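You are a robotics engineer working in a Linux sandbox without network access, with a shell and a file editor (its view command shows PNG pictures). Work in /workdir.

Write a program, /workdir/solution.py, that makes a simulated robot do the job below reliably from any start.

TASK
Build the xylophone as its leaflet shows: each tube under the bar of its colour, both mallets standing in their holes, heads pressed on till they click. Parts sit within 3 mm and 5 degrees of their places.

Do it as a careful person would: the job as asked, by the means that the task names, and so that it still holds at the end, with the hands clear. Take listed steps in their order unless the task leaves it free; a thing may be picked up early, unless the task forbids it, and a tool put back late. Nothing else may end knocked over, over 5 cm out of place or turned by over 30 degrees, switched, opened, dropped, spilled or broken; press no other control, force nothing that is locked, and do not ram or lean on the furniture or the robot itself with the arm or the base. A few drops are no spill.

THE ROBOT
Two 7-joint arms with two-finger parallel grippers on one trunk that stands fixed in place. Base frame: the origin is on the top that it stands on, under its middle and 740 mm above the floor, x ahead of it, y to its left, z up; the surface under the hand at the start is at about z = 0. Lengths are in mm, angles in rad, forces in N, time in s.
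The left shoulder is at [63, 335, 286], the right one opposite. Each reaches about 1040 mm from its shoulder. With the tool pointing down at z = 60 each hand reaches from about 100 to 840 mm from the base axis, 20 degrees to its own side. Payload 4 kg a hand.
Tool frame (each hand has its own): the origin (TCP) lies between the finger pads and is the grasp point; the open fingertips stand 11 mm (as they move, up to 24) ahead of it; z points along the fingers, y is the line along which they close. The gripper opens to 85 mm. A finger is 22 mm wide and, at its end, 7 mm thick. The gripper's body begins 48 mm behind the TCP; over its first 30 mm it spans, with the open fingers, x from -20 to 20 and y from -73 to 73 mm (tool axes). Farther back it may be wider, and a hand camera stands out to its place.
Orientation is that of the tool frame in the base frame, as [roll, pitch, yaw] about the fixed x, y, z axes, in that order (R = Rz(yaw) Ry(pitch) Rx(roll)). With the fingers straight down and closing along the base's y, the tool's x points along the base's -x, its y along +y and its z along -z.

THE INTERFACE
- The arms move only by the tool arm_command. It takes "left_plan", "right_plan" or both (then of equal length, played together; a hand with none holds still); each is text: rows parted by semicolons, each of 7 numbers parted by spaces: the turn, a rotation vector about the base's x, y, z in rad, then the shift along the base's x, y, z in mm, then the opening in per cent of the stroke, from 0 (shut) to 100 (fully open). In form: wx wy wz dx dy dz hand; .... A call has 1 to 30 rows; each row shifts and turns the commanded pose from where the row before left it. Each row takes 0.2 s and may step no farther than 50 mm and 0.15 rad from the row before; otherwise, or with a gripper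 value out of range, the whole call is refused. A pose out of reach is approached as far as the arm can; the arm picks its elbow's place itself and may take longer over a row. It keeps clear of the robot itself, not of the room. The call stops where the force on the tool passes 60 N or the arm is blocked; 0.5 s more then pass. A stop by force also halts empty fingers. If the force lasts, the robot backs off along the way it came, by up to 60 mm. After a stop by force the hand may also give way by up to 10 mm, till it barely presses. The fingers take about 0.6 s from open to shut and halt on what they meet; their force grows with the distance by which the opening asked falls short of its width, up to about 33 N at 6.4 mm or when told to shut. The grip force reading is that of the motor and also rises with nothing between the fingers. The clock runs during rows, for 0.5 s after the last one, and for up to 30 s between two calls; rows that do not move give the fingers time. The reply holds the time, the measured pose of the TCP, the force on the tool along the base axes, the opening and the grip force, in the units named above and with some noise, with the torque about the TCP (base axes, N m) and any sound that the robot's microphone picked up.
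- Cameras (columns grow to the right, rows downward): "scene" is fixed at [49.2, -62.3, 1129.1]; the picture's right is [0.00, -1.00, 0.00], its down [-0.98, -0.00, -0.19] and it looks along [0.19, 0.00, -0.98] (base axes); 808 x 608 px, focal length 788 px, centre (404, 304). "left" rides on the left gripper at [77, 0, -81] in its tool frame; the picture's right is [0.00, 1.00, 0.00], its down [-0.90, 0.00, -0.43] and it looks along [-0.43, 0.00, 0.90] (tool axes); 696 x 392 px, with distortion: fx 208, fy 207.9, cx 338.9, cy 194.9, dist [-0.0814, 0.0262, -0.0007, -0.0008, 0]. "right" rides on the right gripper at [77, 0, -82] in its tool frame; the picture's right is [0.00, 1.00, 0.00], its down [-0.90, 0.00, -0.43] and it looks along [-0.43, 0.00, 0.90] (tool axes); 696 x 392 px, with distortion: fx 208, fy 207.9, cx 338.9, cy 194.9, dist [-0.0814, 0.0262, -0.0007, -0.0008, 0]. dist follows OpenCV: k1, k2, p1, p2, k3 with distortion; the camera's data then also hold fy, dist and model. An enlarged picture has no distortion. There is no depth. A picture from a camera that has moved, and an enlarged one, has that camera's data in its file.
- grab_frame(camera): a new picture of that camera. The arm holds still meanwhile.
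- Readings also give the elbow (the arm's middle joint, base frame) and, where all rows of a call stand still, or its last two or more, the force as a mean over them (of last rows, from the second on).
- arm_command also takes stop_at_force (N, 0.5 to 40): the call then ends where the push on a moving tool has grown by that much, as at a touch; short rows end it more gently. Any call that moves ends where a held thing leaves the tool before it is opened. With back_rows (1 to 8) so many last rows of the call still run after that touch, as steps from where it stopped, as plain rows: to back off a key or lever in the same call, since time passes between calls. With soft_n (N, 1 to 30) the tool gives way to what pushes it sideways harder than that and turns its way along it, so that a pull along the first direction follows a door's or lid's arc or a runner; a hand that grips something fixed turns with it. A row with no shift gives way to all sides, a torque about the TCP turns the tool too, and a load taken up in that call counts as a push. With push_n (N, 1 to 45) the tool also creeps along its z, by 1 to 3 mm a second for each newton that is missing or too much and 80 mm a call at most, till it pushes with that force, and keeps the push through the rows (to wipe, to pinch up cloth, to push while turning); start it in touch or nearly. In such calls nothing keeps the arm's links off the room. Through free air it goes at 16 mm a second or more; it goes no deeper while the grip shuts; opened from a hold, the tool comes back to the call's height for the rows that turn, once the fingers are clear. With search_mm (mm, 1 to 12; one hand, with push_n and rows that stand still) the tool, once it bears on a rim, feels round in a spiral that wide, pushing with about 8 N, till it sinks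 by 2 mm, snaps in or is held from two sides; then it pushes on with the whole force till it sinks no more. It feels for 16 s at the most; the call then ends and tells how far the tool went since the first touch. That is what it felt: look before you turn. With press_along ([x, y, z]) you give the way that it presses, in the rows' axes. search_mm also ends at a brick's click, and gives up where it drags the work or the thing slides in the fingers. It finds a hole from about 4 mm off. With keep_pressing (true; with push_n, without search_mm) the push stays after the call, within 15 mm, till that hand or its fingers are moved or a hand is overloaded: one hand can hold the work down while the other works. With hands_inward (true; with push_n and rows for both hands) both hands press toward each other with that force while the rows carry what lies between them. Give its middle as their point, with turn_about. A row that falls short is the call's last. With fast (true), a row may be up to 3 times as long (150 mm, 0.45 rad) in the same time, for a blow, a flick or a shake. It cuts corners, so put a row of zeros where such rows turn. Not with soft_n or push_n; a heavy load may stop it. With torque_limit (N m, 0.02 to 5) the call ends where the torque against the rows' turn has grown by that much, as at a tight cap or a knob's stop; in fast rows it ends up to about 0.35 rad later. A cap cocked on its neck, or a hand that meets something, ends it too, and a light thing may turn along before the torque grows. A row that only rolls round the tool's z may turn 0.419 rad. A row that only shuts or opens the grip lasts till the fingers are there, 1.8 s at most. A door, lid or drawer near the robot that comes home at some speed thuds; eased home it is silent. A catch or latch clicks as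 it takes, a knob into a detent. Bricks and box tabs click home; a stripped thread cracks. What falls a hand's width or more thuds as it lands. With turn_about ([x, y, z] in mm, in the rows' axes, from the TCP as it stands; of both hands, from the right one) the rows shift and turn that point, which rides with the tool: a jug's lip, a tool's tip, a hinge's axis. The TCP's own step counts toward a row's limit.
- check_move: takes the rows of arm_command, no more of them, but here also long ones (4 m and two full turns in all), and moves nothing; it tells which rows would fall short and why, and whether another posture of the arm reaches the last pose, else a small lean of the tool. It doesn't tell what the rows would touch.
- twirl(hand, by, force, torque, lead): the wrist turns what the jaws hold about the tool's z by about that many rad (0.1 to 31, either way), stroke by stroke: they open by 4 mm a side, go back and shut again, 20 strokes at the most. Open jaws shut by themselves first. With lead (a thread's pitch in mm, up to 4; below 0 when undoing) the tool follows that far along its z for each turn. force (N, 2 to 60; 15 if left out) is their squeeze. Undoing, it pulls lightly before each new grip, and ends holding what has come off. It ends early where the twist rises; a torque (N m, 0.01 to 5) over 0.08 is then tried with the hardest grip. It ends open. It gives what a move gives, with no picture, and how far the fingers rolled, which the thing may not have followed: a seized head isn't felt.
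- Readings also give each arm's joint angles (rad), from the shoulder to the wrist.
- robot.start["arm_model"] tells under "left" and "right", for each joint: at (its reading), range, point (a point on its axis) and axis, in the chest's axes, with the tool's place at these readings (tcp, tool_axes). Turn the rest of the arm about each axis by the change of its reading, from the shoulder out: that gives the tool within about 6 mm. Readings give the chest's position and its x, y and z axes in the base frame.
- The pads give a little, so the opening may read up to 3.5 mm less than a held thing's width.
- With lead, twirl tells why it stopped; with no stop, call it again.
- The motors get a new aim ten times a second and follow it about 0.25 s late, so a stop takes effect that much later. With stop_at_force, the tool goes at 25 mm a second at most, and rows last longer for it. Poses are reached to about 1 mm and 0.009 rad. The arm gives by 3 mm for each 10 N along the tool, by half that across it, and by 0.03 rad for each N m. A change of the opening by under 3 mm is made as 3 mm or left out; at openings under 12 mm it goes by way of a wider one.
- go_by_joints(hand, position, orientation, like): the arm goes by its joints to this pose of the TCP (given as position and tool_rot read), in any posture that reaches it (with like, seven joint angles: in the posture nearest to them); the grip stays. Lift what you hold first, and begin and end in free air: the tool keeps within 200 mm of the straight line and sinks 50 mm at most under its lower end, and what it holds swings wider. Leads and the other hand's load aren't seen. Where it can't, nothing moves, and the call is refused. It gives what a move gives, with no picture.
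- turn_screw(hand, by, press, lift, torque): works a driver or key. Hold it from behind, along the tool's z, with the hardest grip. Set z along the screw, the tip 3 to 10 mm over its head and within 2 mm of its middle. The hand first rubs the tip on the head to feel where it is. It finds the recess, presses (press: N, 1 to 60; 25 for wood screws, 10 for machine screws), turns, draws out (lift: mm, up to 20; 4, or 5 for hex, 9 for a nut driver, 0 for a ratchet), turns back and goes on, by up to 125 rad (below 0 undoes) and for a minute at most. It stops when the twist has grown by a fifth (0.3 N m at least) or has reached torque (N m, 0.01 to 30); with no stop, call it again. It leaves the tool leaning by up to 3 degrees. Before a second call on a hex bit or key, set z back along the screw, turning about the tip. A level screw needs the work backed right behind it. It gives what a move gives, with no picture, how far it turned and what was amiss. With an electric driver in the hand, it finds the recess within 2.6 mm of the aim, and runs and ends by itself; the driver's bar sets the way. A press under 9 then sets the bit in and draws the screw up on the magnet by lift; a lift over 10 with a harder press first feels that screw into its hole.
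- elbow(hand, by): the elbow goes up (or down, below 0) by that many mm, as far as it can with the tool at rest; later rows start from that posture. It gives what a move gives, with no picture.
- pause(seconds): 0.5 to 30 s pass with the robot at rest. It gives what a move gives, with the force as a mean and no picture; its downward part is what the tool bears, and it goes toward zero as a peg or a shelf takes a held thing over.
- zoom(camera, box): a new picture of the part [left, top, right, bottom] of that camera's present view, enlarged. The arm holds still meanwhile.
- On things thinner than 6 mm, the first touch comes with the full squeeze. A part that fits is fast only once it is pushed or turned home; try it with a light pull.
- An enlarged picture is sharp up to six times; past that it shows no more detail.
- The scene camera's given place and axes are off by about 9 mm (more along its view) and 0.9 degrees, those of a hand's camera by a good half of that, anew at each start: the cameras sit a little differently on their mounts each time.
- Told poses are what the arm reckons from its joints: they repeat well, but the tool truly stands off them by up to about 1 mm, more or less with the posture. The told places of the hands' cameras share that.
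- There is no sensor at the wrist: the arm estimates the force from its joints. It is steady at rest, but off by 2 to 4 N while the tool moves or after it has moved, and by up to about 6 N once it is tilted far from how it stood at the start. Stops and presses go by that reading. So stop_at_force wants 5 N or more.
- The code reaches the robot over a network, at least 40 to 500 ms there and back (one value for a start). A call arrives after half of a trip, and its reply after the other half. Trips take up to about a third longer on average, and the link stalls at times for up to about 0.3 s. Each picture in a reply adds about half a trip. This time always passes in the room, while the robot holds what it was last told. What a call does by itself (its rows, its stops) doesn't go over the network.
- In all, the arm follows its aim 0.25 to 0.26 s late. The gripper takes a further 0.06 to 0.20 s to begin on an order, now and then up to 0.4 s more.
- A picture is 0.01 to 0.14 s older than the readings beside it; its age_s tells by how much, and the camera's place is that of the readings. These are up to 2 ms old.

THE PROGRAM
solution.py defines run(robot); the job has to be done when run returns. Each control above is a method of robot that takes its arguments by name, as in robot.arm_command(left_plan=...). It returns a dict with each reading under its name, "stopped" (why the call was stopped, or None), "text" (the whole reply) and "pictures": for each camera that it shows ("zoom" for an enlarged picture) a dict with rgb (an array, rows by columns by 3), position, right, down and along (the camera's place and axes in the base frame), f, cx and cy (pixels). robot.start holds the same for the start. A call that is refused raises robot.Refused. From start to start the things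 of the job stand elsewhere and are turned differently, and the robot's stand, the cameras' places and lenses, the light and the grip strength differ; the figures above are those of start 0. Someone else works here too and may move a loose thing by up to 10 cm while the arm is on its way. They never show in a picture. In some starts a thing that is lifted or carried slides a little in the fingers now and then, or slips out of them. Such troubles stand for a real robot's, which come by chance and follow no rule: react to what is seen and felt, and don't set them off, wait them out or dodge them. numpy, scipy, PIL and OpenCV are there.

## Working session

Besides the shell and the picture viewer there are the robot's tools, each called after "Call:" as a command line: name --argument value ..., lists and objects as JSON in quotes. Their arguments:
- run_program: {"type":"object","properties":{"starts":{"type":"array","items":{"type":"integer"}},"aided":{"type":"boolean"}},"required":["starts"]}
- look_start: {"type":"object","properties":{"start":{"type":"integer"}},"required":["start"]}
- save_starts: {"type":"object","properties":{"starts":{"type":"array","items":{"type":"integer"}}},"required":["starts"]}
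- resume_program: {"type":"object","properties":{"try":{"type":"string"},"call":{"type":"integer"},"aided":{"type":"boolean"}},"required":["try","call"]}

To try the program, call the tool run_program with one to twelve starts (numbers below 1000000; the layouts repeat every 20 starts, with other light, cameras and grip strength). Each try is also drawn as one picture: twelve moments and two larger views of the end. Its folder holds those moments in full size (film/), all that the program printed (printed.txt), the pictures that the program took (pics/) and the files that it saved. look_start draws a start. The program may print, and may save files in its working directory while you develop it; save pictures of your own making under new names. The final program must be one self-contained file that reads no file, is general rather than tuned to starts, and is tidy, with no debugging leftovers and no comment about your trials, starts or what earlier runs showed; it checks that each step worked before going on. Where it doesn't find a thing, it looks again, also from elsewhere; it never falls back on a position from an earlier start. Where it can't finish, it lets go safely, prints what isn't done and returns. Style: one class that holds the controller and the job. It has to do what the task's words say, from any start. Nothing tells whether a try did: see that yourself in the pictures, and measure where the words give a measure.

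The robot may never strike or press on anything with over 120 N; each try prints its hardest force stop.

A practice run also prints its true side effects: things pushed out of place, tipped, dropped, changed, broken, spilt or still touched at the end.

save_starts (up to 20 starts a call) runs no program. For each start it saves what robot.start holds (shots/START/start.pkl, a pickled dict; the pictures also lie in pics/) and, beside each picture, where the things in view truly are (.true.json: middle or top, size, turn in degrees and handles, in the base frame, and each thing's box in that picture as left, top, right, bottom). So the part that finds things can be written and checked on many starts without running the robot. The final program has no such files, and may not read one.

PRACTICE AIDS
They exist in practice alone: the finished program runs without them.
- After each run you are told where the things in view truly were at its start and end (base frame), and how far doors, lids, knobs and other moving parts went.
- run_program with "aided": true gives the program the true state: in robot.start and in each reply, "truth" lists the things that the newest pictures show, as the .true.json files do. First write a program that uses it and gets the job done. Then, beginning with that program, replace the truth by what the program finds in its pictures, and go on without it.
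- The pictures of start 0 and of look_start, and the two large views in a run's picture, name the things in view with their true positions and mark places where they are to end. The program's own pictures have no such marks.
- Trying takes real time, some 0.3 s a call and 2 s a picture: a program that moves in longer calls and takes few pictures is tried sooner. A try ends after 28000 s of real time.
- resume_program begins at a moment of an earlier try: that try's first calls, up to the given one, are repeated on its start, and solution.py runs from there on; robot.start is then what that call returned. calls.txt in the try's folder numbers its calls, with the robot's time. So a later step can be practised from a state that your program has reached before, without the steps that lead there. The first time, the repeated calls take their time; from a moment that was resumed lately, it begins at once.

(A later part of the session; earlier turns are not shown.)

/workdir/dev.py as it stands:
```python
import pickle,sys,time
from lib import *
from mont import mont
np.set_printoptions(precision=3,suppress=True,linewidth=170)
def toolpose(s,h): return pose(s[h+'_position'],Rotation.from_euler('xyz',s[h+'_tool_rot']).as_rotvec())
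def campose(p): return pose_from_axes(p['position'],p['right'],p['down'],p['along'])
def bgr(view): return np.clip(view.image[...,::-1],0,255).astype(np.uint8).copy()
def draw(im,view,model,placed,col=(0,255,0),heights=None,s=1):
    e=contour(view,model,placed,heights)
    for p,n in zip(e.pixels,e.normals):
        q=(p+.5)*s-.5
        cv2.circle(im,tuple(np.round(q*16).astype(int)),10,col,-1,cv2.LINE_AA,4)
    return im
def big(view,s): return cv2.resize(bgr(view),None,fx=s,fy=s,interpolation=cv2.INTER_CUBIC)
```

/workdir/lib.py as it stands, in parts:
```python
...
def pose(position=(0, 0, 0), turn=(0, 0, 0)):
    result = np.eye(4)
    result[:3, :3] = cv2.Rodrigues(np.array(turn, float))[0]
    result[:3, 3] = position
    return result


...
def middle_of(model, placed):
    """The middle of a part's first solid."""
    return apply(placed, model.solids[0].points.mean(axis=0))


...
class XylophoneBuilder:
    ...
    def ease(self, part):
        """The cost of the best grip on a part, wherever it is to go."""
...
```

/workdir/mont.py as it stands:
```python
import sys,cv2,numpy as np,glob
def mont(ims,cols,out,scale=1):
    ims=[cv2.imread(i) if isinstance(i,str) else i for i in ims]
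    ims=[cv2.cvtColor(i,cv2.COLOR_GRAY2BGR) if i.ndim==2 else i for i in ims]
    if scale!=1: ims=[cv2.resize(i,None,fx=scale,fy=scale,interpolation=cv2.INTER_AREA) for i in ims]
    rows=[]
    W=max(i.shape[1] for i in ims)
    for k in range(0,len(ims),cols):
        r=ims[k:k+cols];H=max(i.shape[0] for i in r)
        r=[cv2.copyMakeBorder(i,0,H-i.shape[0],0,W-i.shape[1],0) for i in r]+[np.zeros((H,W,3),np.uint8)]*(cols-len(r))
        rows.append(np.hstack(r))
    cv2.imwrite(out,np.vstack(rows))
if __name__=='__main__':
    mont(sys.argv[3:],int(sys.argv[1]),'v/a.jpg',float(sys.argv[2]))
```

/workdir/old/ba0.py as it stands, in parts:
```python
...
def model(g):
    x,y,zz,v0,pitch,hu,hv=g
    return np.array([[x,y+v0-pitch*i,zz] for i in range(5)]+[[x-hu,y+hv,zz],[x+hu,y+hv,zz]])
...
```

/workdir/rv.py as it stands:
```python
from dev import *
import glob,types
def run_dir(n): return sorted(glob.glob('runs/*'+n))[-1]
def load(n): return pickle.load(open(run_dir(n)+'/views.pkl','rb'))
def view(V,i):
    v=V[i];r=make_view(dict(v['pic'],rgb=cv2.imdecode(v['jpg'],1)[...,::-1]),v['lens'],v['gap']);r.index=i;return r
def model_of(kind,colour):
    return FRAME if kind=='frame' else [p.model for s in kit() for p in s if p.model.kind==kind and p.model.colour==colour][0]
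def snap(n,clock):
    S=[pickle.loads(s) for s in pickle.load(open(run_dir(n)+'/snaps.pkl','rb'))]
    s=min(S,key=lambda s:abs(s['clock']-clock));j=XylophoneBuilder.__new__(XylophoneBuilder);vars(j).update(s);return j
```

Call:
run_program --starts '[183,193,181,185,187,188,190,191,195,197]' --aided true

```text
start 183: the program ran to its end; ended at 730 s after 426 calls; force stops 0; side effects: none; picture: runs/016_start183/film.png
truly, at the start (base frame, mm): red resonator tube middle [149.0, -619.0, 37.0], turned -52.0 degrees; red-dot bar middle [305.0, -104.0, 6.0], turned -94.0 degrees; orange resonator tube middle [219.0, -480.0, 33.0], turned -8.0 degrees; orange-dot bar middle [262.0, -227.0, 6.0], turned -99.0 degrees; yellow resonator tube middle [297.0, -644.0, 29.0], turned -96.0 degrees; yellow-dot bar middle [370.0, 31.0, 6.0], turned 86.0 degrees; green resonator tube middle [198.0, -298.0, 24.0], turned -127.0 degrees; green-dot bar middle [348.0, -167.0, 6.0], turned -91.0 degrees; blue resonator tube middle [247.0, -645.0, 21.0], turned 77.0 degrees; blue-dot bar middle [362.0, -39.0, 6.0], turned -84.0 degrees; mallet stick middle [463.0, -754.0, 19.0], turned -106.0 degrees; mallet stick middle [449.0, -801.0, 19.0], turned -106.0 degrees; mallet head middle [350.0, -742.0, 12.0], turned 97.0 degrees; mallet head middle [213.0, -593.0, 12.0], turned -57.0 degrees; brown pizza-style box inner wall middle [195.0, -941.0, 2.0], turned to -0.0 degrees (shut 90.0, open 0.0); brown pizza-style box wall top middle [195.0, -970.0, 2.0], turned to -0.0 degrees (shut 90.0, open 0.0)
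truly, at the end (base frame, mm): red resonator tube middle [329.0, -304.0, 51.0], turned 81.0 degrees; red-dot bar middle [329.0, -305.0, 100.0], turned -90.0 degrees; orange resonator tube middle [329.0, -347.0, 55.0], turned -41.0 degrees; orange-dot bar middle [329.0, -347.0, 100.0], turned -90.0 degrees; yellow resonator tube middle [328.0, -389.0, 59.0], turned -95.0 degrees; yellow-dot bar middle [325.0, -413.0, 108.0], turned 11.0 degrees; green resonator tube middle [328.0, -431.0, 64.0], turned -108.0 degrees; green-dot bar middle [326.0, -451.0, 108.0], turned 42.0 degrees; blue resonator tube middle [329.0, -473.0, 67.0], turned 75.0 degrees; blue-dot bar middle [362.0, -39.0, 6.0], turned -84.0 degrees; mallet stick middle [463.0, -754.0, 19.0], turned -106.0 degrees; mallet stick middle [449.0, -801.0, 19.0], turned -106.0 degrees; mallet head middle [350.0, -742.0, 12.0], turned 97.0 degrees; mallet head middle [213.0, -593.0, 12.0], turned -57.0 degrees
truly, parts that move: brown pizza-style box inner wall turns from 90 (shut) to 0 (open) degrees: -0 at the start, -0 to -0 on the way, -0 at the end; brown pizza-style box wall top turns from 90 (shut) to 0 (open) degrees: -0 at the start, -0 to -0 on the way, -0 at the end
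Setback: the yellow bar slipped out.
Setback: the green bar slipped out.
Setback: the fingers touched something beside the green bar.
Setback: the right hand did not get there.
Setback: there is no room to set the green bar down.
Setback: there is no room to set the green bar down.
Setback: there is no room to set the green bar down.
Setback: there is no room to set the green bar down.
Not in place: yellow bar, green bar, blue bar, first stick, second stick, first head, second head.

start 193: the program ran to its end; ended at 484 s after 281 calls; force stops 0; side effects: none; picture: runs/016_start193/film.png
truly, at the start (base frame, mm): red resonator tube middle [434.0, -199.0, 37.0], turned -28.0 degrees; red-dot bar middle [419.0, 301.0, 6.0], turned -89.0 degrees; orange resonator tube middle [487.0, -93.0, 33.0], turned 131.0 degrees; orange-dot bar middle [200.0, 99.0, 6.0], turned -61.0 degrees; yellow resonator tube middle [169.0, -140.0, 29.0], turned 32.0 degrees; yellow-dot bar middle [364.0, 423.0, 6.0], turned -83.0 degrees; green resonator tube middle [230.0, -107.0, 24.0], turned 178.0 degrees; green-dot bar middle [290.0, 234.0, 6.0], turned -84.0 degrees; blue resonator tube middle [372.0, -325.0, 21.0], turned 12.0 degrees; blue-dot bar middle [371.0, 360.0, 6.0], turned -88.0 degrees; mallet stick middle [511.0, -331.0, 19.0], turned -88.0 degrees; mallet stick middle [512.0, -380.0, 19.0], turned -88.0 degrees; mallet head middle [278.0, -275.0, 12.0], turned 76.0 degrees; mallet head middle [341.0, -197.0, 12.0], turned 46.0 degrees; stick rest middle [512.0, -356.0, 10.0], turned -88.0 degrees; xylophone frame middle [378.0, -10.0, 57.0], turned -90.0 degrees
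truly, at the end (base frame, mm): red resonator tube middle [378.0, 95.0, 51.0], turned 15.0 degrees; red-dot bar middle [379.0, 96.0, 100.0], turned -91.0 degrees; orange resonator tube middle [378.0, 54.0, 55.0], turned 164.0 degrees; orange-dot bar middle [345.0, 75.0, 108.0], turned -142.0 degrees; yellow resonator tube middle [378.0, 11.0, 59.0], turned -89.0 degrees; yellow-dot bar middle [379.0, 10.0, 100.0], turned -90.0 degrees; green resonator tube middle [378.0, -31.0, 64.0], turned 178.0 degrees; green-dot bar middle [290.0, 234.0, 6.0], turned -84.0 degrees; blue resonator tube middle [377.0, -73.0, 67.0], turned 45.0 degrees; blue-dot bar middle [379.0, -74.0, 100.0], turned -90.0 degrees; mallet stick middle [511.0, -331.0, 19.0], turned -88.0 degrees; mallet stick middle [512.0, -380.0, 19.0], turned -88.0 degrees; mallet head middle [278.0, -275.0, 12.0], turned 76.0 degrees; mallet head middle [341.0, -197.0, 12.0], turned 46.0 degrees; yellow plug middle [223.0, 624.0, 6.0], turned 148.0 degrees; brown pizza-style box right front ear middle [127.0, -601.0, 2.0], turned to -0.0 degrees (shut 90.0, open 0.0)
truly, parts that move: brown pizza-style box right front ear turns from 90 (shut) to 0 (open) degrees: -0 at the start, -0 to -0 on the way, -0 at the end; brown pizza-style box right side turns from 90 (shut) to 0 (open) degrees: 0 at the start, 0 to 0 on the way, 0 at the end; brown pizza-style box left front ear turns from 90 (shut) to 0 (open) degrees: -0 at the start, -0 to -0 on the way, -0 at the end; brown pizza-style box front wall turns from 90 (shut) to 0 (open) degrees: -0 at the start, -0 to -0 on the way, -0 at the end; brown pizza-style box wall top turns from 90 (shut) to 0 (open) degrees: -0 at the start, -0 to -0 on the way, -0 at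 the end; brown pizza-style box inner wall turns from 90 (shut) to 0 (open) degrees: -0 at the start, -0 to -0 on the way, -0 at the end
Setback: the orange bar slipped out.
Setback: there is no grip on the green bar.
Setback: there is no grip on the green bar.
Setback: there is no grip on the green bar.
Setback: there is no grip on the green bar.
Setback: there is no grip on the green bar.
Setback: there is no grip on the green bar.
Setback: there is no grip on the green bar.
Not in place: orange bar, green bar, first stick, second stick, first head, second head.

start 181: the program ran to its end; ended at 566 s after 355 calls; force stops 0; side effects: none; picture: runs/016_start181/film.png
truly, at the start (base frame, mm): red resonator tube middle [463.0, -208.0, 37.0], turned -100.0 degrees; red-dot bar middle [214.0, 34.0, 6.0], turned 0.0 degrees; orange resonator tube middle [207.0, -371.0, 33.0], turned -45.0 degrees; orange-dot bar middle [392.0, 172.0, 6.0], turned -87.0 degrees; yellow resonator tube middle [495.0, -140.0, 29.0], turned -11.0 degrees; yellow-dot bar middle [403.0, 396.0, 6.0], turned -68.0 degrees; green resonator tube middle [364.0, -233.0, 24.0], turned -124.0 degrees; green-dot bar middle [384.0, 228.0, 6.0], turned -90.0 degrees; blue resonator tube middle [188.0, -255.0, 21.0], turned -62.0 degrees; blue-dot bar middle [425.0, 297.0, 6.0], turned -70.0 degrees; mallet stick middle [429.0, -338.0, 19.0], turned -121.0 degrees; mallet stick middle [404.0, -380.0, 19.0], turned -121.0 degrees; mallet head middle [486.0, -78.0, 12.0], turned -133.0 degrees; mallet head middle [301.0, -184.0, 12.0], turned -170.0 degrees; xylophone frame middle [378.0, -10.0, 57.0], turned -90.0 degrees; xylophone leaflet middle [627.0, 4.0, 133.0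], turned -89.0 degrees
truly, at the end (base frame, mm): red resonator tube middle [379.0, 95.0, 51.0], turned -104.0 degrees; red-dot bar middle [380.0, 96.0, 100.0], turned 90.0 degrees; orange resonator tube middle [379.0, 53.0, 55.0], turned 180.0 degrees; orange-dot bar middle [380.0, 54.0, 100.0], turned -90.0 degrees; yellow resonator tube middle [379.0, 11.0, 59.0], turned 7.0 degrees; yellow-dot bar middle [380.0, 12.0, 100.0], turned -91.0 degrees; green resonator tube middle [379.0, -31.0, 64.0], turned -125.0 degrees; green-dot bar middle [384.0, 180.0, 6.0], turned -92.0 degrees; blue resonator tube middle [378.0, -73.0, 67.0], turned -74.0 degrees; blue-dot bar middle [379.0, -72.0, 100.0], turned -90.0 degrees; mallet stick middle [429.0, -338.0, 19.0], turned -121.0 degrees; mallet stick middle [404.0, -380.0, 19.0], turned -121.0 degrees; mallet head middle [486.0, -78.0, 12.0], turned -133.0 degrees; mallet head middle [301.0, -184.0, 12.0], turned -170.0 degrees; yellow plug middle [223.0, 624.0, 6.0], turned 148.0 degrees; brown pizza-style box right front ear middle [127.0, -601.0, 2.0], turned to -0.0 degrees (shut 90.0, open 0.0)
truly, parts that move: brown pizza-style box right front ear turns from 90 (shut) to 0 (open) degrees: -0 at the start, -0 to -0 on the way, -0 at the end; brown pizza-style box right side turns from 90 (shut) to 0 (open) degrees: 0 at the start, 0 to 0 on the way, 0 at the end; brown pizza-style box left front ear turns from 90 (shut) to 0 (open) degrees: -0 at the start, -0 to -0 on the way, -0 at the end; brown pizza-style box front wall turns from 90 (shut) to 0 (open) degrees: -0 at the start, -0 to -0 on the way, -0 at the end; brown pizza-style box wall top turns from 90 (shut) to 0 (open) degrees: -0 at the start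, -0 to -0 on the way, -0 at the end; brown pizza-style box inner wall turns from 90 (shut) to 0 (open) degrees: -0 at the start, -0 to -0 on the way, -0 at the end
Setback: the green tube is not where it was.
Setback: the green bar slipped out.
Setback: there is no grip on the green bar.
Setback: there is no grip on the green bar.
Setback: there is no grip on the green bar.
Setback: there is no grip on the green bar.
Setback: there is no grip on the green bar.
Setback: there is no grip on the green bar.
Setback: there is no grip on the green bar.
Not in place: green bar, first stick, second stick, first head, second head.

start 185: the program ran to its end; ended at 430 s after 258 calls; force stops 0; side effects: none; picture: runs/016_start185/film.png
truly, at the start (base frame, mm): red resonator tube middle [371.0, -429.0, 37.0], turned 104.0 degrees; red-dot bar middle [365.0, 277.0, 6.0], turned -96.0 degrees; orange resonator tube middle [488.0, -29.0, 33.0], turned 65.0 degrees; orange-dot bar middle [221.0, -55.0, 6.0], turned -163.0 degrees; yellow resonator tube middle [552.0, -192.0, 29.0], turned 12.0 degrees; yellow-dot bar middle [428.0, 406.0, 6.0], turned -83.0 degrees; green resonator tube middle [139.0, -172.0, 24.0], turned -146.0 degrees; green-dot bar middle [310.0, 204.0, 6.0], turned -100.0 degrees; blue resonator tube middle [418.0, -229.0, 21.0], turned -104.0 degrees; blue-dot bar middle [417.0, 338.0, 6.0], turned -96.0 degrees; mallet stick middle [408.0, -326.0, 19.0], turned -90.0 degrees; mallet stick middle [408.0, -374.0, 19.0], turned -90.0 degrees; mallet head middle [356.0, -218.0, 12.0], turned 37.0 degrees; mallet head middle [254.0, -195.0, 12.0], turned -9.0 degrees; xylophone leaflet middle [625.0, 60.0, 133.0], turned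 -90.0 degrees; stick rest middle [408.0, -350.0, 10.0], turned -90.0 degrees
truly, at the end (base frame, mm): red resonator tube middle [379.0, 95.0, 51.0], turned 171.0 degrees; red-dot bar middle [379.0, 95.0, 100.0], turned -89.0 degrees; orange resonator tube middle [378.0, 53.0, 55.0], turned 97.0 degrees; orange-dot bar middle [379.0, 53.0, 100.0], turned 90.0 degrees; yellow resonator tube middle [378.0, 10.0, 59.0], turned -45.0 degrees; yellow-dot bar middle [376.0, -9.0, 100.0], turned 90.0 degrees; green resonator tube middle [379.0, -30.0, 64.0], turned 110.0 degrees; green-dot bar middle [310.0, 204.0, 6.0], turned -100.0 degrees; blue resonator tube middle [378.0, -73.0, 67.0], turned -75.0 degrees; blue-dot bar middle [379.0, -74.0, 100.0], turned -90.0 degrees; mallet stick middle [408.0, -326.0, 19.0], turned -90.0 degrees; mallet stick middle [408.0, -374.0, 19.0], turned -90.0 degrees; mallet head middle [356.0, -218.0, 12.0], turned 37.0 degrees; mallet head middle [254.0, -195.0, 12.0], turned -9.0 degrees; xylophone frame middle [378.0, -10.0, 57.0], turned -90.0 degrees; xylophone leaflet middle [625.0, 60.0, 133.0], turned -90.0 degrees
truly, parts that move: brown pizza-style box right front ear turns from 90 (shut) to 0 (open) degrees: -0 at the start, -0 to -0 on the way, -0 at the end; brown pizza-style box right side turns from 90 (shut) to 0 (open) degrees: 0 at the start, 0 to 0 on the way, 0 at the end; brown pizza-style box left front ear turns from 90 (shut) to 0 (open) degrees: -0 at the start, -0 to -0 on the way, -0 at the end; brown pizza-style box front wall turns from 90 (shut) to 0 (open) degrees: -0 at the start, -0 to -0 on the way, -0 at the end; brown pizza-style box wall top turns from 90 (shut) to 0 (open) degrees: -0 at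 the start, -0 to -0 on the way, -0 at the end; brown pizza-style box inner wall turns from 90 (shut) to 0 (open) degrees: -0 at the start, -0 to -0 on the way, -0 at the end
Setback: the red bar slipped out.
Setback: the yellow bar slipped out.
CRASH            ~~~~~~^^^^^^^^^^^^^^^^^^^
  File "solution.py", line 409, in sample
    values = cv2.remap(image, grid.astype(np.float32), None, cv2.INTER_LINEAR)
cv2.error: OpenCV(4.12.0) /io/opencv/modules/imgproc/src/imgwarp.cpp:1703: error: (-215:Assertion failed) !_map1.empty() in function 'remap'

start 187: the program ran to its end; ended at 603 s after 399 calls; force stops 0; side effects: none; picture: runs/016_start187/film.png
truly, at the start (base frame, mm): red resonator tube middle [376.0, -258.0, 37.0], turned -170.0 degrees; red-dot bar middle [438.0, 238.0, 6.0], turned -90.0 degrees; orange resonator tube middle [192.0, -420.0, 33.0], turned -157.0 degrees; orange-dot bar middle [151.0, -65.0, 6.0], turned 127.0 degrees; yellow resonator tube middle [142.0, -205.0, 29.0], turned 12.0 degrees; yellow-dot bar middle [450.0, 364.0, 6.0], turned -92.0 degrees; green resonator tube middle [300.0, -272.0, 24.0], turned 161.0 degrees; green-dot bar middle [258.0, 127.0, 6.0], turned -73.0 degrees; blue resonator tube middle [576.0, -338.0, 21.0], turned 102.0 degrees; blue-dot bar middle [237.0, 261.0, 6.0], turned -90.0 degrees; mallet stick middle [339.0, -373.0, 19.0], turned -76.0 degrees; mallet stick middle [350.0, -420.0, 19.0], turned -77.0 degrees; mallet head middle [212.0, -192.0, 12.0], turned 59.0 degrees; mallet head middle [221.0, -292.0, 12.0], turned -43.0 degrees; xylophone leaflet middle [535.0, -78.0, 133.0], turned -84.0 degrees; xylophone frame middle [328.0, -60.0, 57.0], turned -90.0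 degrees
truly, at the end (base frame, mm): red resonator tube middle [328.0, 45.0, 51.0], turned -127.0 degrees; red-dot bar middle [327.0, 45.0, 100.0], turned -90.0 degrees; orange resonator tube middle [327.0, 3.0, 55.0], turned -45.0 degrees; orange-dot bar middle [186.0, -15.0, 45.0], turned -95.0 degrees; yellow resonator tube middle [328.0, -39.0, 59.0], turned 3.0 degrees; yellow-dot bar middle [327.0, -39.0, 100.0], turned 90.0 degrees; green resonator tube middle [328.0, -81.0, 64.0], turned 99.0 degrees; green-dot bar middle [327.0, -81.0, 100.0], turned -90.0 degrees; blue resonator tube middle [327.0, -122.0, 67.0], turned -169.0 degrees; blue-dot bar middle [327.0, -123.0, 100.0], turned -90.0 degrees; mallet stick middle [339.0, -373.0, 19.0], turned -76.0 degrees; mallet stick middle [350.0, -420.0, 19.0], turned -77.0 degrees; mallet head middle [212.0, -192.0, 12.0], turned 59.0 degrees; mallet head middle [221.0, -292.0, 12.0], turned -43.0 degrees; brown pizza-style box front wall middle [195.0, -650.0, 2.0], turned to -0.0 degrees (shut 90.0, open 0.0); brown pizza-style box wall top middle [195.0, -620.0, 2.0], turned to -0.0 degrees (shut 90.0, open 0.0)
truly, parts that move: brown pizza-style box front wall turns from 90 (shut) to 0 (open) degrees: -0 at the start, -0 to -0 on the way, -0 at the end; brown pizza-style box wall top turns from 90 (shut) to 0 (open) degrees: -0 at the start, -0 to -0 on the way, -0 at the end; brown pizza-style box left front ear turns from 90 (shut) to 0 (open) degrees: -0 at the start, -0 to -0 on the way, -0 at the end; brown pizza-style box inner wall turns from 90 (shut) to 0 (open) degrees: -0 at the start, -0 to -0 on the way, -0 at the end
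Setback: the red bar slipped out.
Setback: the orange bar slipped out.
Setback: the yellow bar does not go in.
Setback: there is no grip on the orange bar.
Setback: there is no grip on the orange bar.
Setback: there is no grip on the orange bar.
Setback: there is no grip on the orange bar.
Setback: there is no grip on the orange bar.
Setback: there is no grip on the orange bar.
Setback: there is no grip on the orange bar.
Not in place: orange bar, first stick, second stick, first head, second head.

start 188: the program ran to its end; ended at 797 s after 438 calls; force stops 0; side effects: none; picture: runs/016_start188/film.png
truly, at the start (base frame, mm): red resonator tube middle [201.0, -675.0, 37.0], turned -89.0 degrees; red-dot bar middle [384.0, -7.0, 6.0], turned -88.0 degrees; orange resonator tube middle [393.0, -512.0, 33.0], turned 81.0 degrees; orange-dot bar middle [219.0, -128.0, 6.0], turned 98.0 degrees; yellow resonator tube middle [267.0, -499.0, 29.0], turned -160.0 degrees; yellow-dot bar middle [357.0, 128.0, 6.0], turned -87.0 degrees; green resonator tube middle [173.0, -265.0, 24.0], turned -142.0 degrees; green-dot bar middle [353.0, -60.0, 6.0], turned -87.0 degrees; blue resonator tube middle [318.0, -715.0, 21.0], turned 59.0 degrees; blue-dot bar middle [349.0, 61.0, 6.0], turned -89.0 degrees; mallet stick middle [357.0, -602.0, 19.0], turned -79.0 degrees; mallet stick middle [366.0, -649.0, 19.0], turned -80.0 degrees; mallet head middle [449.0, -707.0, 12.0], turned -100.0 degrees; mallet head middle [230.0, -599.0, 12.0], turned 44.0 degrees; xylophone leaflet middle [582.0, -309.0, 133.0], turned -90.0 degrees; brown pizza-style box inner wall middle [195.0, -841.0, 2.0], turned to -0.0 degrees (shut 90.0, open 0.0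)
truly, at the end (base frame, mm): red resonator tube middle [328.0, -205.0, 51.0], turned 32.0 degrees; red-dot bar middle [329.0, -204.0, 100.0], turned 90.0 degrees; orange resonator tube middle [329.0, -247.0, 55.0], turned 166.0 degrees; orange-dot bar middle [329.0, -247.0, 100.0], turned 90.0 degrees; yellow resonator tube middle [329.0, -289.0, 59.0], turned -173.0 degrees; yellow-dot bar middle [329.0, -289.0, 100.0], turned -90.0 degrees; green resonator tube middle [328.0, -331.0, 64.0], turned -165.0 degrees; green-dot bar middle [329.0, -330.0, 100.0], turned -90.0 degrees; blue resonator tube middle [329.0, -373.0, 67.0], turned 104.0 degrees; blue-dot bar middle [329.0, -373.0, 100.0], turned -90.0 degrees; mallet stick middle [297.0, -426.0, 116.0], turned 28.0 degrees; mallet stick middle [361.0, -425.0, 116.0], turned 63.0 degrees; mallet head middle [297.0, -426.0, 199.0], turned -70.0 degrees; mallet head middle [361.0, -425.0, 199.0], turned 74.0 degrees; brown pizza-style box inner wall middle [195.0, -841.0, 2.0], turned to -0.0 degrees (shut 90.0, open 0.0); stick rest middle [361.0, -625.0, 10.0], turned -80.0 degrees
truly, parts that move: brown pizza-style box inner wall turns from 90 (shut) to 0 (open) degrees: -0 at the start, -0 to -0 on the way, -0 at the end; brown pizza-style box left front ear turns from 90 (shut) to 0 (open) degrees: -0 at the start, -0 to -0 on the way, -0 at the end
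Setback: the red bar slipped out.
The xylophone is built.

start 190: the program ran to its end; ended at 515 s after 284 calls; force stops 0; side effects: none; picture: runs/016_start190/film.png
truly, at the start (base frame, mm): red resonator tube middle [551.0, -389.0, 37.0], turned -80.0 degrees; red-dot bar middle [398.0, 287.0, 6.0], turned -93.0 degrees; orange resonator tube middle [453.0, -203.0, 33.0], turned 138.0 degrees; orange-dot bar middle [363.0, 178.0, 6.0], turned -84.0 degrees; yellow resonator tube middle [476.0, -117.0, 29.0], turned 105.0 degrees; yellow-dot bar middle [195.0, 255.0, 6.0], turned -107.0 degrees; green resonator tube middle [381.0, -194.0, 24.0], turned 165.0 degrees; green-dot bar middle [397.0, 232.0, 6.0], turned -91.0 degrees; blue resonator tube middle [312.0, -186.0, 21.0], turned 81.0 degrees; blue-dot bar middle [474.0, 385.0, 6.0], turned 83.0 degrees; mallet stick middle [408.0, -326.0, 19.0], turned -90.0 degrees; mallet stick middle [408.0, -374.0, 19.0], turned -90.0 degrees; mallet head middle [200.0, -53.0, 12.0], turned -30.0 degrees; mallet head middle [551.0, -269.0, 12.0], turned 163.0 degrees; xylophone frame middle [378.0, -10.0, 57.0], turned -90.0 degrees; xylophone leaflet middle [632.0, -10.0, 133.0], turned -90.0 degrees
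truly, at the end (base frame, mm): red resonator tube middle [378.0, 95.0, 51.0], turned -18.0 degrees; red-dot bar middle [379.0, 96.0, 100.0], turned -90.0 degrees; orange resonator tube middle [377.0, 52.0, 55.0], turned 135.0 degrees; orange-dot bar middle [362.0, 179.0, 6.0], turned -87.0 degrees; yellow resonator tube middle [378.0, 11.0, 59.0], turned 60.0 degrees; yellow-dot bar middle [379.0, 12.0, 100.0], turned -90.0 degrees; green resonator tube middle [378.0, -31.0, 64.0], turned 179.0 degrees; green-dot bar middle [394.0, 141.0, 6.0], turned -92.0 degrees; blue resonator tube middle [379.0, -72.0, 67.0], turned 128.0 degrees; blue-dot bar middle [433.0, 230.0, 6.0], turned -87.0 degrees; mallet stick middle [408.0, -326.0, 19.0], turned -90.0 degrees; mallet stick middle [408.0, -374.0, 19.0], turned -90.0 degrees; mallet head middle [200.0, -53.0, 12.0], turned -30.0 degrees; mallet head middle [551.0, -269.0, 12.0], turned 163.0 degrees; yellow plug middle [223.0, 624.0, 6.0], turned 148.0 degrees; brown pizza-style box right front ear middle [127.0, -601.0, 2.0], turned to -0.0 degrees (shut 90.0, open 0.0)
truly, parts that move: brown pizza-style box right front ear turns from 90 (shut) to 0 (open) degrees: -0 at the start, -0 to -0 on the way, -0 at the end; brown pizza-style box right side turns from 90 (shut) to 0 (open) degrees: 0 at the start, 0 to 0 on the way, 0 at the end; brown pizza-style box left front ear turns from 90 (shut) to 0 (open) degrees: -0 at the start, -0 to -0 on the way, -0 at the end; brown pizza-style box front wall turns from 90 (shut) to 0 (open) degrees: -0 at the start, -0 to -0 on the way, -0 at the end; brown pizza-style box wall top turns from 90 (shut) to 0 (open) degrees: -0 at the start, -0 to -0 on the way, -0 at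 the end
Setback: the yellow bar is not where it was.
Setback: the green bar slipped out.
Setback: the blue bar slipped out.
Setback: there is no grip on the orange bar.
Setback: there is no grip on the orange bar.
Setback: there is no grip on the green bar.
Setback: there is no grip on the green bar.
Setback: there is no grip on the green bar.
Setback: there is no grip on the green bar.
Setback: there is no grip on the green bar.
Setback: there is no grip on the green bar.
Not in place: orange bar, green bar, blue bar, first stick, second stick, first head, second head.

start 191: the program ran to its end; ended at 720 s after 459 calls; force stops 0; side effects: none; picture: runs/016_start191/film.png
truly, at the start (base frame, mm): red resonator tube middle [415.0, -562.0, 37.0], turned 70.0 degrees; red-dot bar middle [433.0, -58.0, 6.0], turned -92.0 degrees; orange resonator tube middle [224.0, -474.0, 33.0], turned 17.0 degrees; orange-dot bar middle [331.0, -183.0, 6.0], turned -86.0 degrees; yellow resonator tube middle [144.0, -550.0, 29.0], turned 117.0 degrees; yellow-dot bar middle [295.0, 65.0, 6.0], turned -89.0 degrees; green resonator tube middle [243.0, -704.0, 24.0], turned 77.0 degrees; green-dot bar middle [341.0, -107.0, 6.0], turned -92.0 degrees; blue resonator tube middle [506.0, -722.0, 21.0], turned -171.0 degrees; blue-dot bar middle [354.0, 7.0, 6.0], turned -86.0 degrees; mallet stick middle [369.0, -669.0, 19.0], turned -89.0 degrees; mallet stick middle [370.0, -718.0, 19.0], turned -89.0 degrees; mallet head middle [294.0, -545.0, 12.0], turned 176.0 degrees; mallet head middle [343.0, -581.0, 12.0], turned 131.0 degrees; brown pizza-style box inner wall middle [195.0, -891.0, 2.0], turned to -0.0 degrees (shut 90.0, open 0.0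); brown pizza-style box wall top middle [195.0, -920.0, 2.0], turned to -0.0 degrees (shut 90.0, open 0.0)
truly, at the end (base frame, mm): red resonator tube middle [328.0, -256.0, 51.0], turned 161.0 degrees; red-dot bar middle [329.0, -255.0, 100.0], turned 90.0 degrees; orange resonator tube middle [328.0, -297.0, 55.0], turned 93.0 degrees; orange-dot bar middle [329.0, -297.0, 100.0], turned 90.0 degrees; yellow resonator tube middle [328.0, -338.0, 59.0], turned 134.0 degrees; yellow-dot bar middle [329.0, -339.0, 100.0], turned -90.0 degrees; green resonator tube middle [328.0, -381.0, 64.0], turned 90.0 degrees; green-dot bar middle [329.0, -381.0, 100.0], turned -90.0 degrees; blue resonator tube middle [328.0, -424.0, 67.0], turned -142.0 degrees; blue-dot bar middle [328.0, -424.0, 100.0], turned -90.0 degrees; mallet stick middle [360.0, -475.0, 116.0], turned 46.0 degrees; mallet stick middle [296.0, -475.0, 116.0], turned 5.0 degrees; mallet head middle [297.0, -475.0, 199.0], turned -76.0 degrees; mallet head middle [360.0, -475.0, 199.0], turned -165.0 degrees
truly, parts that move: brown pizza-style box inner wall turns from 90 (shut) to 0 (open) degrees: -0 at the start, -0 to -0 on the way, -0 at the end; brown pizza-style box wall top turns from 90 (shut) to 0 (open) degrees: -0 at the start, -0 to -0 on the way, -0 at the end; brown pizza-style box left front ear turns from 90 (shut) to 0 (open) degrees: -0 at the start, -0 to -0 on the way, -0 at the end
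Setback: the orange bar slipped out.
Setback: the red bar slipped out.
Setback: the red bar does not sit.
The xylophone is built.

start 195: the program ran to its end; ended at 500 s after 281 calls; force stops 0; side effects: none; picture: runs/016_start195/film.png
truly, at the start (base frame, mm): red resonator tube middle [485.0, -371.0, 37.0], turned -52.0 degrees; red-dot bar middle [349.0, 243.0, 6.0], turned -88.0 degrees; orange resonator tube middle [151.0, -329.0, 33.0], turned -93.0 degrees; orange-dot bar middle [349.0, 119.0, 6.0], turned -87.0 degrees; yellow resonator tube middle [328.0, -313.0, 29.0], turned -97.0 degrees; yellow-dot bar middle [331.0, 376.0, 6.0], turned 95.0 degrees; green resonator tube middle [212.0, -112.0, 24.0], turned 151.0 degrees; green-dot bar middle [277.0, 185.0, 6.0], turned -83.0 degrees; blue resonator tube middle [395.0, -270.0, 21.0], turned 176.0 degrees; blue-dot bar middle [322.0, 300.0, 6.0], turned -85.0 degrees; mallet stick middle [358.0, -375.0, 19.0], turned -86.0 degrees; mallet stick middle [361.0, -424.0, 19.0], turned -86.0 degrees; mallet head middle [233.0, -406.0, 12.0], turned -89.0 degrees; mallet head middle [132.0, -174.0, 12.0], turned 37.0 degrees; xylophone leaflet middle [562.0, -60.0, 133.0], turned -91.0 degrees; stick rest middle [359.0, -400.0, 10.0], turned -86.0 degrees
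truly, at the end (base frame, mm): red resonator tube middle [327.0, 45.0, 51.0], turned 10.0 degrees; red-dot bar middle [328.0, 45.0, 100.0], turned -90.0 degrees; orange resonator tube middle [327.0, 3.0, 55.0], turned -5.0 degrees; orange-dot bar middle [329.0, 3.0, 100.0], turned -90.0 degrees; yellow resonator tube middle [328.0, -39.0, 59.0], turned 127.0 degrees; yellow-dot bar middle [333.0, 331.0, 6.0], turned 91.0 degrees; green resonator tube middle [328.0, -81.0, 64.0], turned 151.0 degrees; green-dot bar middle [327.0, -81.0, 100.0], turned -90.0 degrees; blue resonator tube middle [328.0, -122.0, 67.0], turned 179.0 degrees; blue-dot bar middle [323.0, 297.0, 6.0], turned -89.0 degrees; mallet stick middle [358.0, -375.0, 19.0], turned -86.0 degrees; mallet stick middle [361.0, -424.0, 19.0], turned -86.0 degrees; mallet head middle [233.0, -406.0, 12.0], turned -89.0 degrees; mallet head middle [132.0, -174.0, 12.0], turned 37.0 degrees; brown pizza-style box front wall middle [195.0, -650.0, 2.0], turned to -0.0 degrees (shut 90.0, open 0.0); yellow plug middle [173.0, 574.0, 6.0], turned 148.0 degrees
truly, parts that move: brown pizza-style box front wall turns from 90 (shut) to 0 (open) degrees: -0 at the start, -0 to -0 on the way, -0 at the end; brown pizza-style box wall top turns from 90 (shut) to 0 (open) degrees: -0 at the start, -0 to -0 on the way, -0 at the end; brown pizza-style box left front ear turns from 90 (shut) to 0 (open) degrees: -0 at the start, -0 to -0 on the way, -0 at the end; brown pizza-style box inner wall turns from 90 (shut) to 0 (open) degrees: -0 at the start, -0 to -0 on the way, -0 at the end
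Setback: the blue tube is not where it was.
Setback: the yellow bar slipped out.
Setback: there is no grip on the blue bar.
Setback: there is no grip on the blue bar.
Setback: there is no grip on the blue bar.
Setback: there is no grip on the blue bar.
Setback: there is no grip on the blue bar.
Setback: there is no grip on the blue bar.
Setback: there is no grip on the blue bar.
Not in place: yellow bar, blue bar, first stick, second stick, first head, second head.

start 197: the program ran to its end; ended at 646 s after 427 calls; force stops 0; side effects: none; picture: runs/016_start197/film.png
truly, at the start (base frame, mm): red resonator tube middle [505.0, -246.0, 37.0], turned 76.0 degrees; red-dot bar middle [446.0, 293.0, 6.0], turned -94.0 degrees; orange resonator tube middle [489.0, 40.0, 33.0], turned 148.0 degrees; orange-dot bar middle [221.0, 162.0, 6.0], turned -87.0 degrees; yellow resonator tube middle [231.0, 6.0, 29.0], turned 109.0 degrees; yellow-dot bar middle [309.0, 435.0, 6.0], turned -94.0 degrees; green resonator tube middle [118.0, -220.0, 24.0], turned 98.0 degrees; green-dot bar middle [388.0, 227.0, 6.0], turned -95.0 degrees; blue resonator tube middle [373.0, -223.0, 21.0], turned -46.0 degrees; blue-dot bar middle [368.0, 370.0, 6.0], turned -98.0 degrees; mallet stick middle [405.0, -306.0, 19.0], turned -87.0 degrees; mallet stick middle [407.0, -354.0, 19.0], turned -88.0 degrees; mallet head middle [495.0, -79.0, 12.0], turned 43.0 degrees; mallet head middle [498.0, -152.0, 12.0], turned -118.0 degrees; xylophone frame middle [378.0, -10.0, 57.0], turned -90.0 degrees; xylophone leaflet middle [634.0, -29.0, 133.0], turned -90.0 degrees
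truly, at the end (base frame, mm): red resonator tube middle [378.0, 95.0, 51.0], turned 121.0 degrees; red-dot bar middle [378.0, 94.0, 100.0], turned -90.0 degrees; orange resonator tube middle [378.0, 53.0, 55.0], turned 178.0 degrees; orange-dot bar middle [379.0, 53.0, 100.0], turned -90.0 degrees; yellow resonator tube middle [378.0, 10.0, 59.0], turned 106.0 degrees; yellow-dot bar middle [377.0, 10.0, 100.0], turned -90.0 degrees; green resonator tube middle [378.0, -31.0, 64.0], turned 88.0 degrees; green-dot bar middle [377.0, -31.0, 100.0], turned -90.0 degrees; blue resonator tube middle [377.0, -73.0, 67.0], turned -15.0 degrees; blue-dot bar middle [377.0, -74.0, 100.0], turned -90.0 degrees; mallet stick middle [346.0, -125.0, 116.0], turned 178.0 degrees; mallet stick middle [410.0, -125.0, 116.0], turned 151.0 degrees; mallet head middle [410.0, -125.0, 199.0], turned 115.0 degrees; mallet head middle [346.0, -125.0, 199.0], turned -112.0 degrees; yellow plug middle [223.0, 624.0, 6.0], turned 148.0 degrees; brown pizza-style box right front ear middle [127.0, -601.0, 2.0], turned to -0.0 degrees (shut 90.0, open 0.0)
truly, parts that move: brown pizza-style box right front ear turns from 90 (shut) to 0 (open) degrees: -0 at the start, -0 to -0 on the way, -0 at the end; brown pizza-style box right side turns from 90 (shut) to 0 (open) degrees: 0 at the start, 0 to 0 on the way, 0 at the end; brown pizza-style box left front ear turns from 90 (shut) to 0 (open) degrees: -0 at the start, -0 to -0 on the way, -0 at the end; brown pizza-style box front wall turns from 90 (shut) to 0 (open) degrees: -0 at the start, -0 to -0 on the way, -0 at the end; brown pizza-style box wall top turns from 90 (shut) to 0 (open) degrees: -0 at the start, -0 to -0 on the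 way, -0 at the end
Setback: the red bar slipped out.
Setback: the orange bar slipped out.
The xylophone is built.
```

```bash
cd /workdir && python - <<'EOF'
import cv2,glob,numpy as np
from mont import mont
import pickle
ims=[]
for n in (183,193,187,190,195,185):
    V,F=pickle.load(open(f'runs/016_start{n}/views.pkl','rb'))
    im=cv2.imdecode(V[-1 if n!=183 else -4]['jpg'],1);cv2.putText(im,f'{n} {len(V)}',(5,20),0,.7,(0,0,255),2);ims.append(im)
mont(ims,2,'v/a.jpg')
EOF
grep -A12 "Traceback" runs/016_start185/log.txt | head -5; grep -A60 Traceback runs/016_start185/log.txt | grep "^  File" | tail -6
```

```text
Traceback (most recent call last):
  File "solution.py", line 1845, in run
    try: j.build()
         ~~~~~~~^^
  File "solution.py", line 1741, in build
  File "solution.py", line 1164, in find_parts
  File "solution.py", line 690, in sightings
  File "solution.py", line 1791, in fit
  File "solution.py", line 521, in fit
  File "solution.py", line 460, in contour
  File "solution.py", line 409, in sample
```

View /workdir/v/a.jpg

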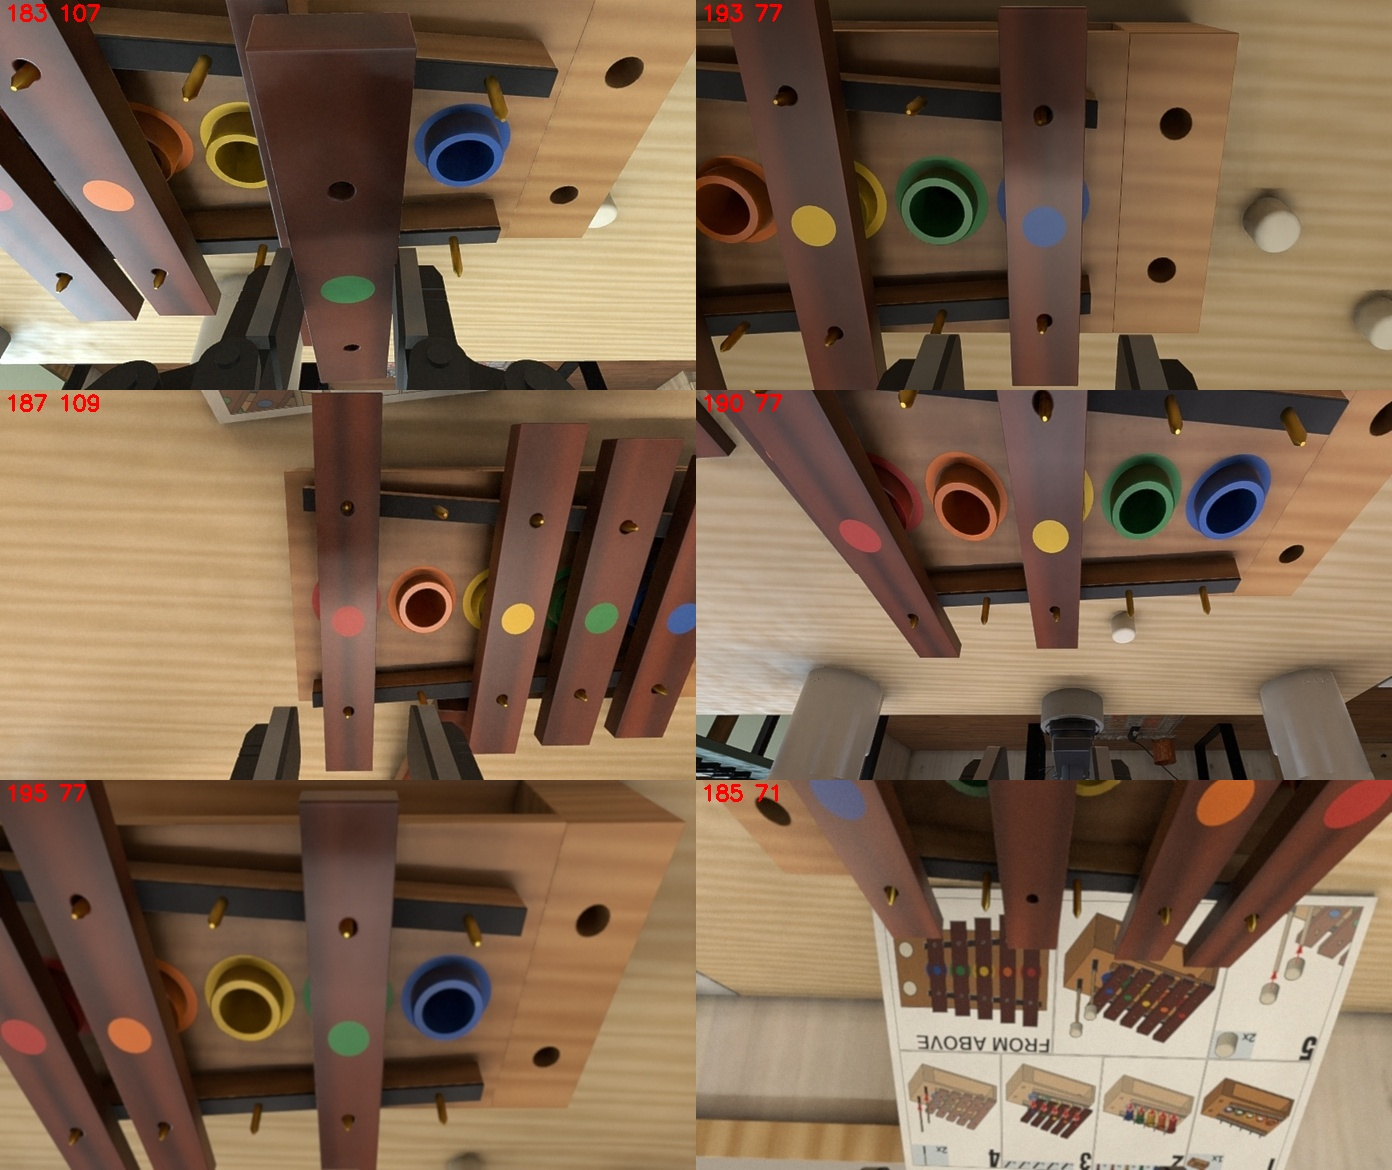

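```bash
cd /workdir && cat > t22.py <<'EOF'
from rv import *
def show(p): 
    if p.pose is None: return None
    m=middle_of(p.model,p.pose);return m.round(0),'yaw %.0f pitch %.0f roll %.0f up %.2f'%(np.degrees(np.arctan2(p.pose[1,0],p.pose[0,0])),np.degrees(np.arcsin(p.pose[2,0])),np.degrees(np.arcsin(p.pose[2,1])),p.pose[2,2])
for n in sys.argv[1:]:
    j=snap(n,1e9);a,b=pickle.load(open(run_dir(n)+'/truth.pkl','rb'));T={t['name']:t for t in b};print('==',n,j.frame[:2,3].round())
    for p in j.steps[1]:
        if not p.seated:
            t=T.get(p.model.colour+'-dot bar',{});print('  ',p.name,show(p),'TRUE',t.get('centre'),t.get('yaw'),t.get('tilt'),'ease',p.pose is not None and j.ease(p))
EOF
python t22.py 016_start{183,193,181,185,187,190,195}; for n in 183 193 185 187; do echo == $n; grep -A400 -m1 "INJECT" runs/016_start$n/log.txt | grep "INJECT\|!! take\|!! insert\|> look_for\|< sits\|> find_fallen\|< choose\|> set_aside\|confirm\|find_parts \[[a-z]" | sed 's/  */ /g' | cut -c1-130 | uniq -f1 | head -22; done
```

```text
== 016_start183 [ 329. -411.]
   yellow bar (array([352., -39.,   7.]), 'yaw 6 pitch 0 roll 2 up -1.00') TRUE [325.0, -413.0, 108.0] 11.0 90 ease inf
   green bar (array([ 306., -104.,    6.]), 'yaw 176 pitch -0 roll 0 up 1.00') TRUE [326.0, -451.0, 108.0] 42.0 90 ease 0.379948261781875
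   blue bar (array([363., -39.,   6.]), 'yaw 6 pitch 0 roll -0 up 1.00') TRUE [362.0, -39.0, 6.0] -84.0 0 ease inf
== 016_start193 [379. -10.]
   orange bar (array([302., 234.,   7.]), 'yaw 6 pitch -0 roll 4 up -1.00') TRUE [345.0, 75.0, 108.0] -142.0 90 ease 6.939718851776836
   green bar (array([290., 234.,   6.]), 'yaw 6 pitch -0 roll 0 up 1.00') TRUE [290.0, 234.0, 6.0] -84.0 0 ease inf
== 016_start181 [380. -10.]
   green bar (array([385., 180.,   6.]), 'yaw -2 pitch -0 roll 0 up 1.00') TRUE [384.0, 180.0, 6.0] -92.0 0 ease inf
== 016_start185 [379. -11.]
   yellow bar (array([377., -10., 100.]), 'yaw -0 pitch -0 roll 2 up -1.00') TRUE [376.0, -9.0, 100.0] 90.0 180 ease 0.05261200827909858
   green bar (array([311., 204.,   6.]), 'yaw 170 pitch -0 roll 0 up 1.00') TRUE [310.0, 204.0, 6.0] -100.0 0 ease 0.13762369279752298
== 016_start187 [326. -60.]
   orange bar (array([222., -17.,  61.]), 'yaw 174 pitch -37 roll 6 up -0.79') TRUE [186.0, -15.0, 45.0] -95.0 154 ease 0.5514349498675409
== 016_start190 [379.  -9.]
   orange bar (array([364., 181.,   6.]), 'yaw -177 pitch -0 roll -0 up 1.00') TRUE [362.0, 179.0, 6.0] -87.0 0 ease inf
   green bar (array([395., 155.,  14.]), 'yaw 5 pitch 0 roll 39 up 0.78') TRUE [394.0, 141.0, 6.0] -92.0 0 ease inf
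   blue bar (array([436., 231.,   7.]), 'yaw -177 pitch -0 roll -2 up -1.00') TRUE [433.0, 230.0, 6.0] -87.0 180 ease 0.7911098387168062
== 016_start195 [327. -60.]
   yellow bar (array([331., 330.,   6.]), 'yaw 2 pitch -0 roll -0 up 1.00') TRUE [333.0, 331.0, 6.0] 91.0 0 ease inf
   blue bar (array([321., 297.,   6.]), 'yaw 1 pitch 0 roll 0 up 1.00') TRUE [323.0, 297.0, 6.0] -89.0 0 ease inf
== 183
 314.0 INJECT drop yellow bar row 14
 319.5 !! insert RuntimeError('the yellow bar slipped out')
 319.5 > look_for yellow bar
 335.1 < sits False
 335.1 > find_parts [view57,view58,view59]
 335.1 < find_parts [orange bar,green bar,first head,blue bar]
 335.1 > find_fallen yellow bar [view57,view58,view59]
 357.3 < sits False
 357.3 > find_parts [view60,view61,view62]
 357.3 < find_parts [green bar,blue bar,first head,orange bar]
 357.3 > find_fallen yellow bar [view60,view61,view62]
 380.3 < sits False
 380.3 > find_parts [view63,view64,view65]
 380.3 < find_parts [second stick,second head,first head,first stick]
 380.3 > find_fallen yellow bar [view63,view64,view65]
 404.8 < sits False
 404.8 > find_parts [view66,view67,view68]
 404.8 < find_parts [green bar,orange bar,blue bar]
 404.8 > find_fallen yellow bar [view66,view67,view68]
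 422.7 < sits False
 422.7 > find_parts [view69,view70,view71]
 422.7 < find_parts [first head,second head]
== 193
 317.1 INJECT drop orange bar row 7
 321.1 !! insert RuntimeError('the orange bar slipped out')
 321.1 > look_for orange bar
 339.3 < sits False
 339.3 > find_parts [view54,view55,view56]
 339.3 < find_parts [green bar,blue bar,second head,yellow bar]
 339.3 > find_fallen orange bar [view54,view55,view56]
 360.8 < sits False
 360.8 > find_parts [view57,view58,view59]
 360.8 < find_parts [green bar,blue bar,yellow bar]
 360.8 > find_fallen orange bar [view57,view58,view59]
 382.2 < sits False
 382.2 > find_parts [view60,view61,view62]
 382.2 < find_parts [green bar,blue bar,second head,yellow bar]
 382.2 > find_fallen orange bar [view60,view61,view62]
 382.2 < choose yellow bar
 391.8 > find_parts [view63]
 391.8 < find_parts [blue bar,yellow bar,green bar]
 394.0 fit confirm bar view64 at [364. 422.3 -0. ] d [ 0. -0. 0.] [-0.1 -0.1 -0. ] agree 0.99 1.00
 396.6 fit confirm bar view65 at [363.9 422.2 0. ] d [ 0. -0. -0.] [-0. -0.1 0. ] agree 0.97 0.86
 414.4 < sits True
 414.4 < choose blue bar
== 185
 266.9 INJECT drop red bar row 8
 271.1 !! insert RuntimeError('the red bar slipped out')
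 271.1 > look_for red bar
 290.6 < sits True
 290.6 < choose orange bar
 298.6 > find_parts [view50]
 298.6 < find_parts [orange bar]
 300.6 fit confirm bar view51 at [224. -55.8 -0. ] d [0. 0. 0.001] [ 0.9 0.1 -0. ] agree 0.98 0.90
 302.7 fit confirm bar view52 at [224.1 -56.3 -0. ] d [0. 0. 0.001] [ 0.1 -0.5 -0. ] agree 0.95 0.80
 320.3 < sits True
 320.3 < choose yellow bar
 332.9 > find_parts [view57]
 332.9 < find_parts [blue bar,yellow bar]
 334.9 fit confirm bar view58 at [429.2 405.5 -0. ] d [ 0. -0. -0.001] [ 0.1 -0.3 -0. ] agree 0.98 1.00
 337.2 fit confirm bar view59 at [429.3 405.4 -0. ] d [ 0. -0. -0.] [ 0.1 -0.1 -0. ] agree 0.98 0.86
 344.0 !! insert RuntimeError('the yellow bar slipped out')
 344.0 > look_for yellow bar
 361.7 < sits False
 361.7 > find_parts [view60,view61,view62]
 361.7 < find_parts [green bar,first head,second head,blue bar]
 361.7 > find_fallen yellow bar [view60,view61,view62]
 361.7 < choose blue bar
== 187
 276.8 INJECT drop red bar row 4
 280.1 !! insert RuntimeError('the red bar slipped out')
 280.1 > look_for red bar
 299.3 < sits False
 299.3 > find_parts [view48,view49,view50]
 299.3 < find_parts [blue bar,green bar,red bar,yellow bar]
 299.3 > find_fallen red bar [view48,view49,view50]
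 299.3 < choose orange bar
 307.6 > find_parts [view51]
 307.6 < find_parts [orange bar,first head,second head]
 309.7 fit confirm bar view52 at [151.2 -65.8 0. ] d [ 0. -0. -0.] [ 0.2 -0.8 0. ] agree 0.97 0.90
 312.1 fit confirm bar view53 at [150.9 -65.8 -0. ] d [ 0. -0. 0.] [-0.3 -0. -0. ] agree 0.93 0.80
 314.8 INJECT drop orange bar row 5
 318.5 !! insert RuntimeError('the orange bar slipped out')
 318.5 > look_for orange bar
 338.2 < sits False
 338.2 > find_parts [view54,view55,view56]
 338.2 < find_parts [green bar,first head,blue bar,red bar,second head]
 338.2 > find_fallen orange bar [view54,view55,view56]
 338.2 < choose yellow bar
 355.5 > find_parts [view57]
 355.5 < find_parts [red bar,yellow bar]
```

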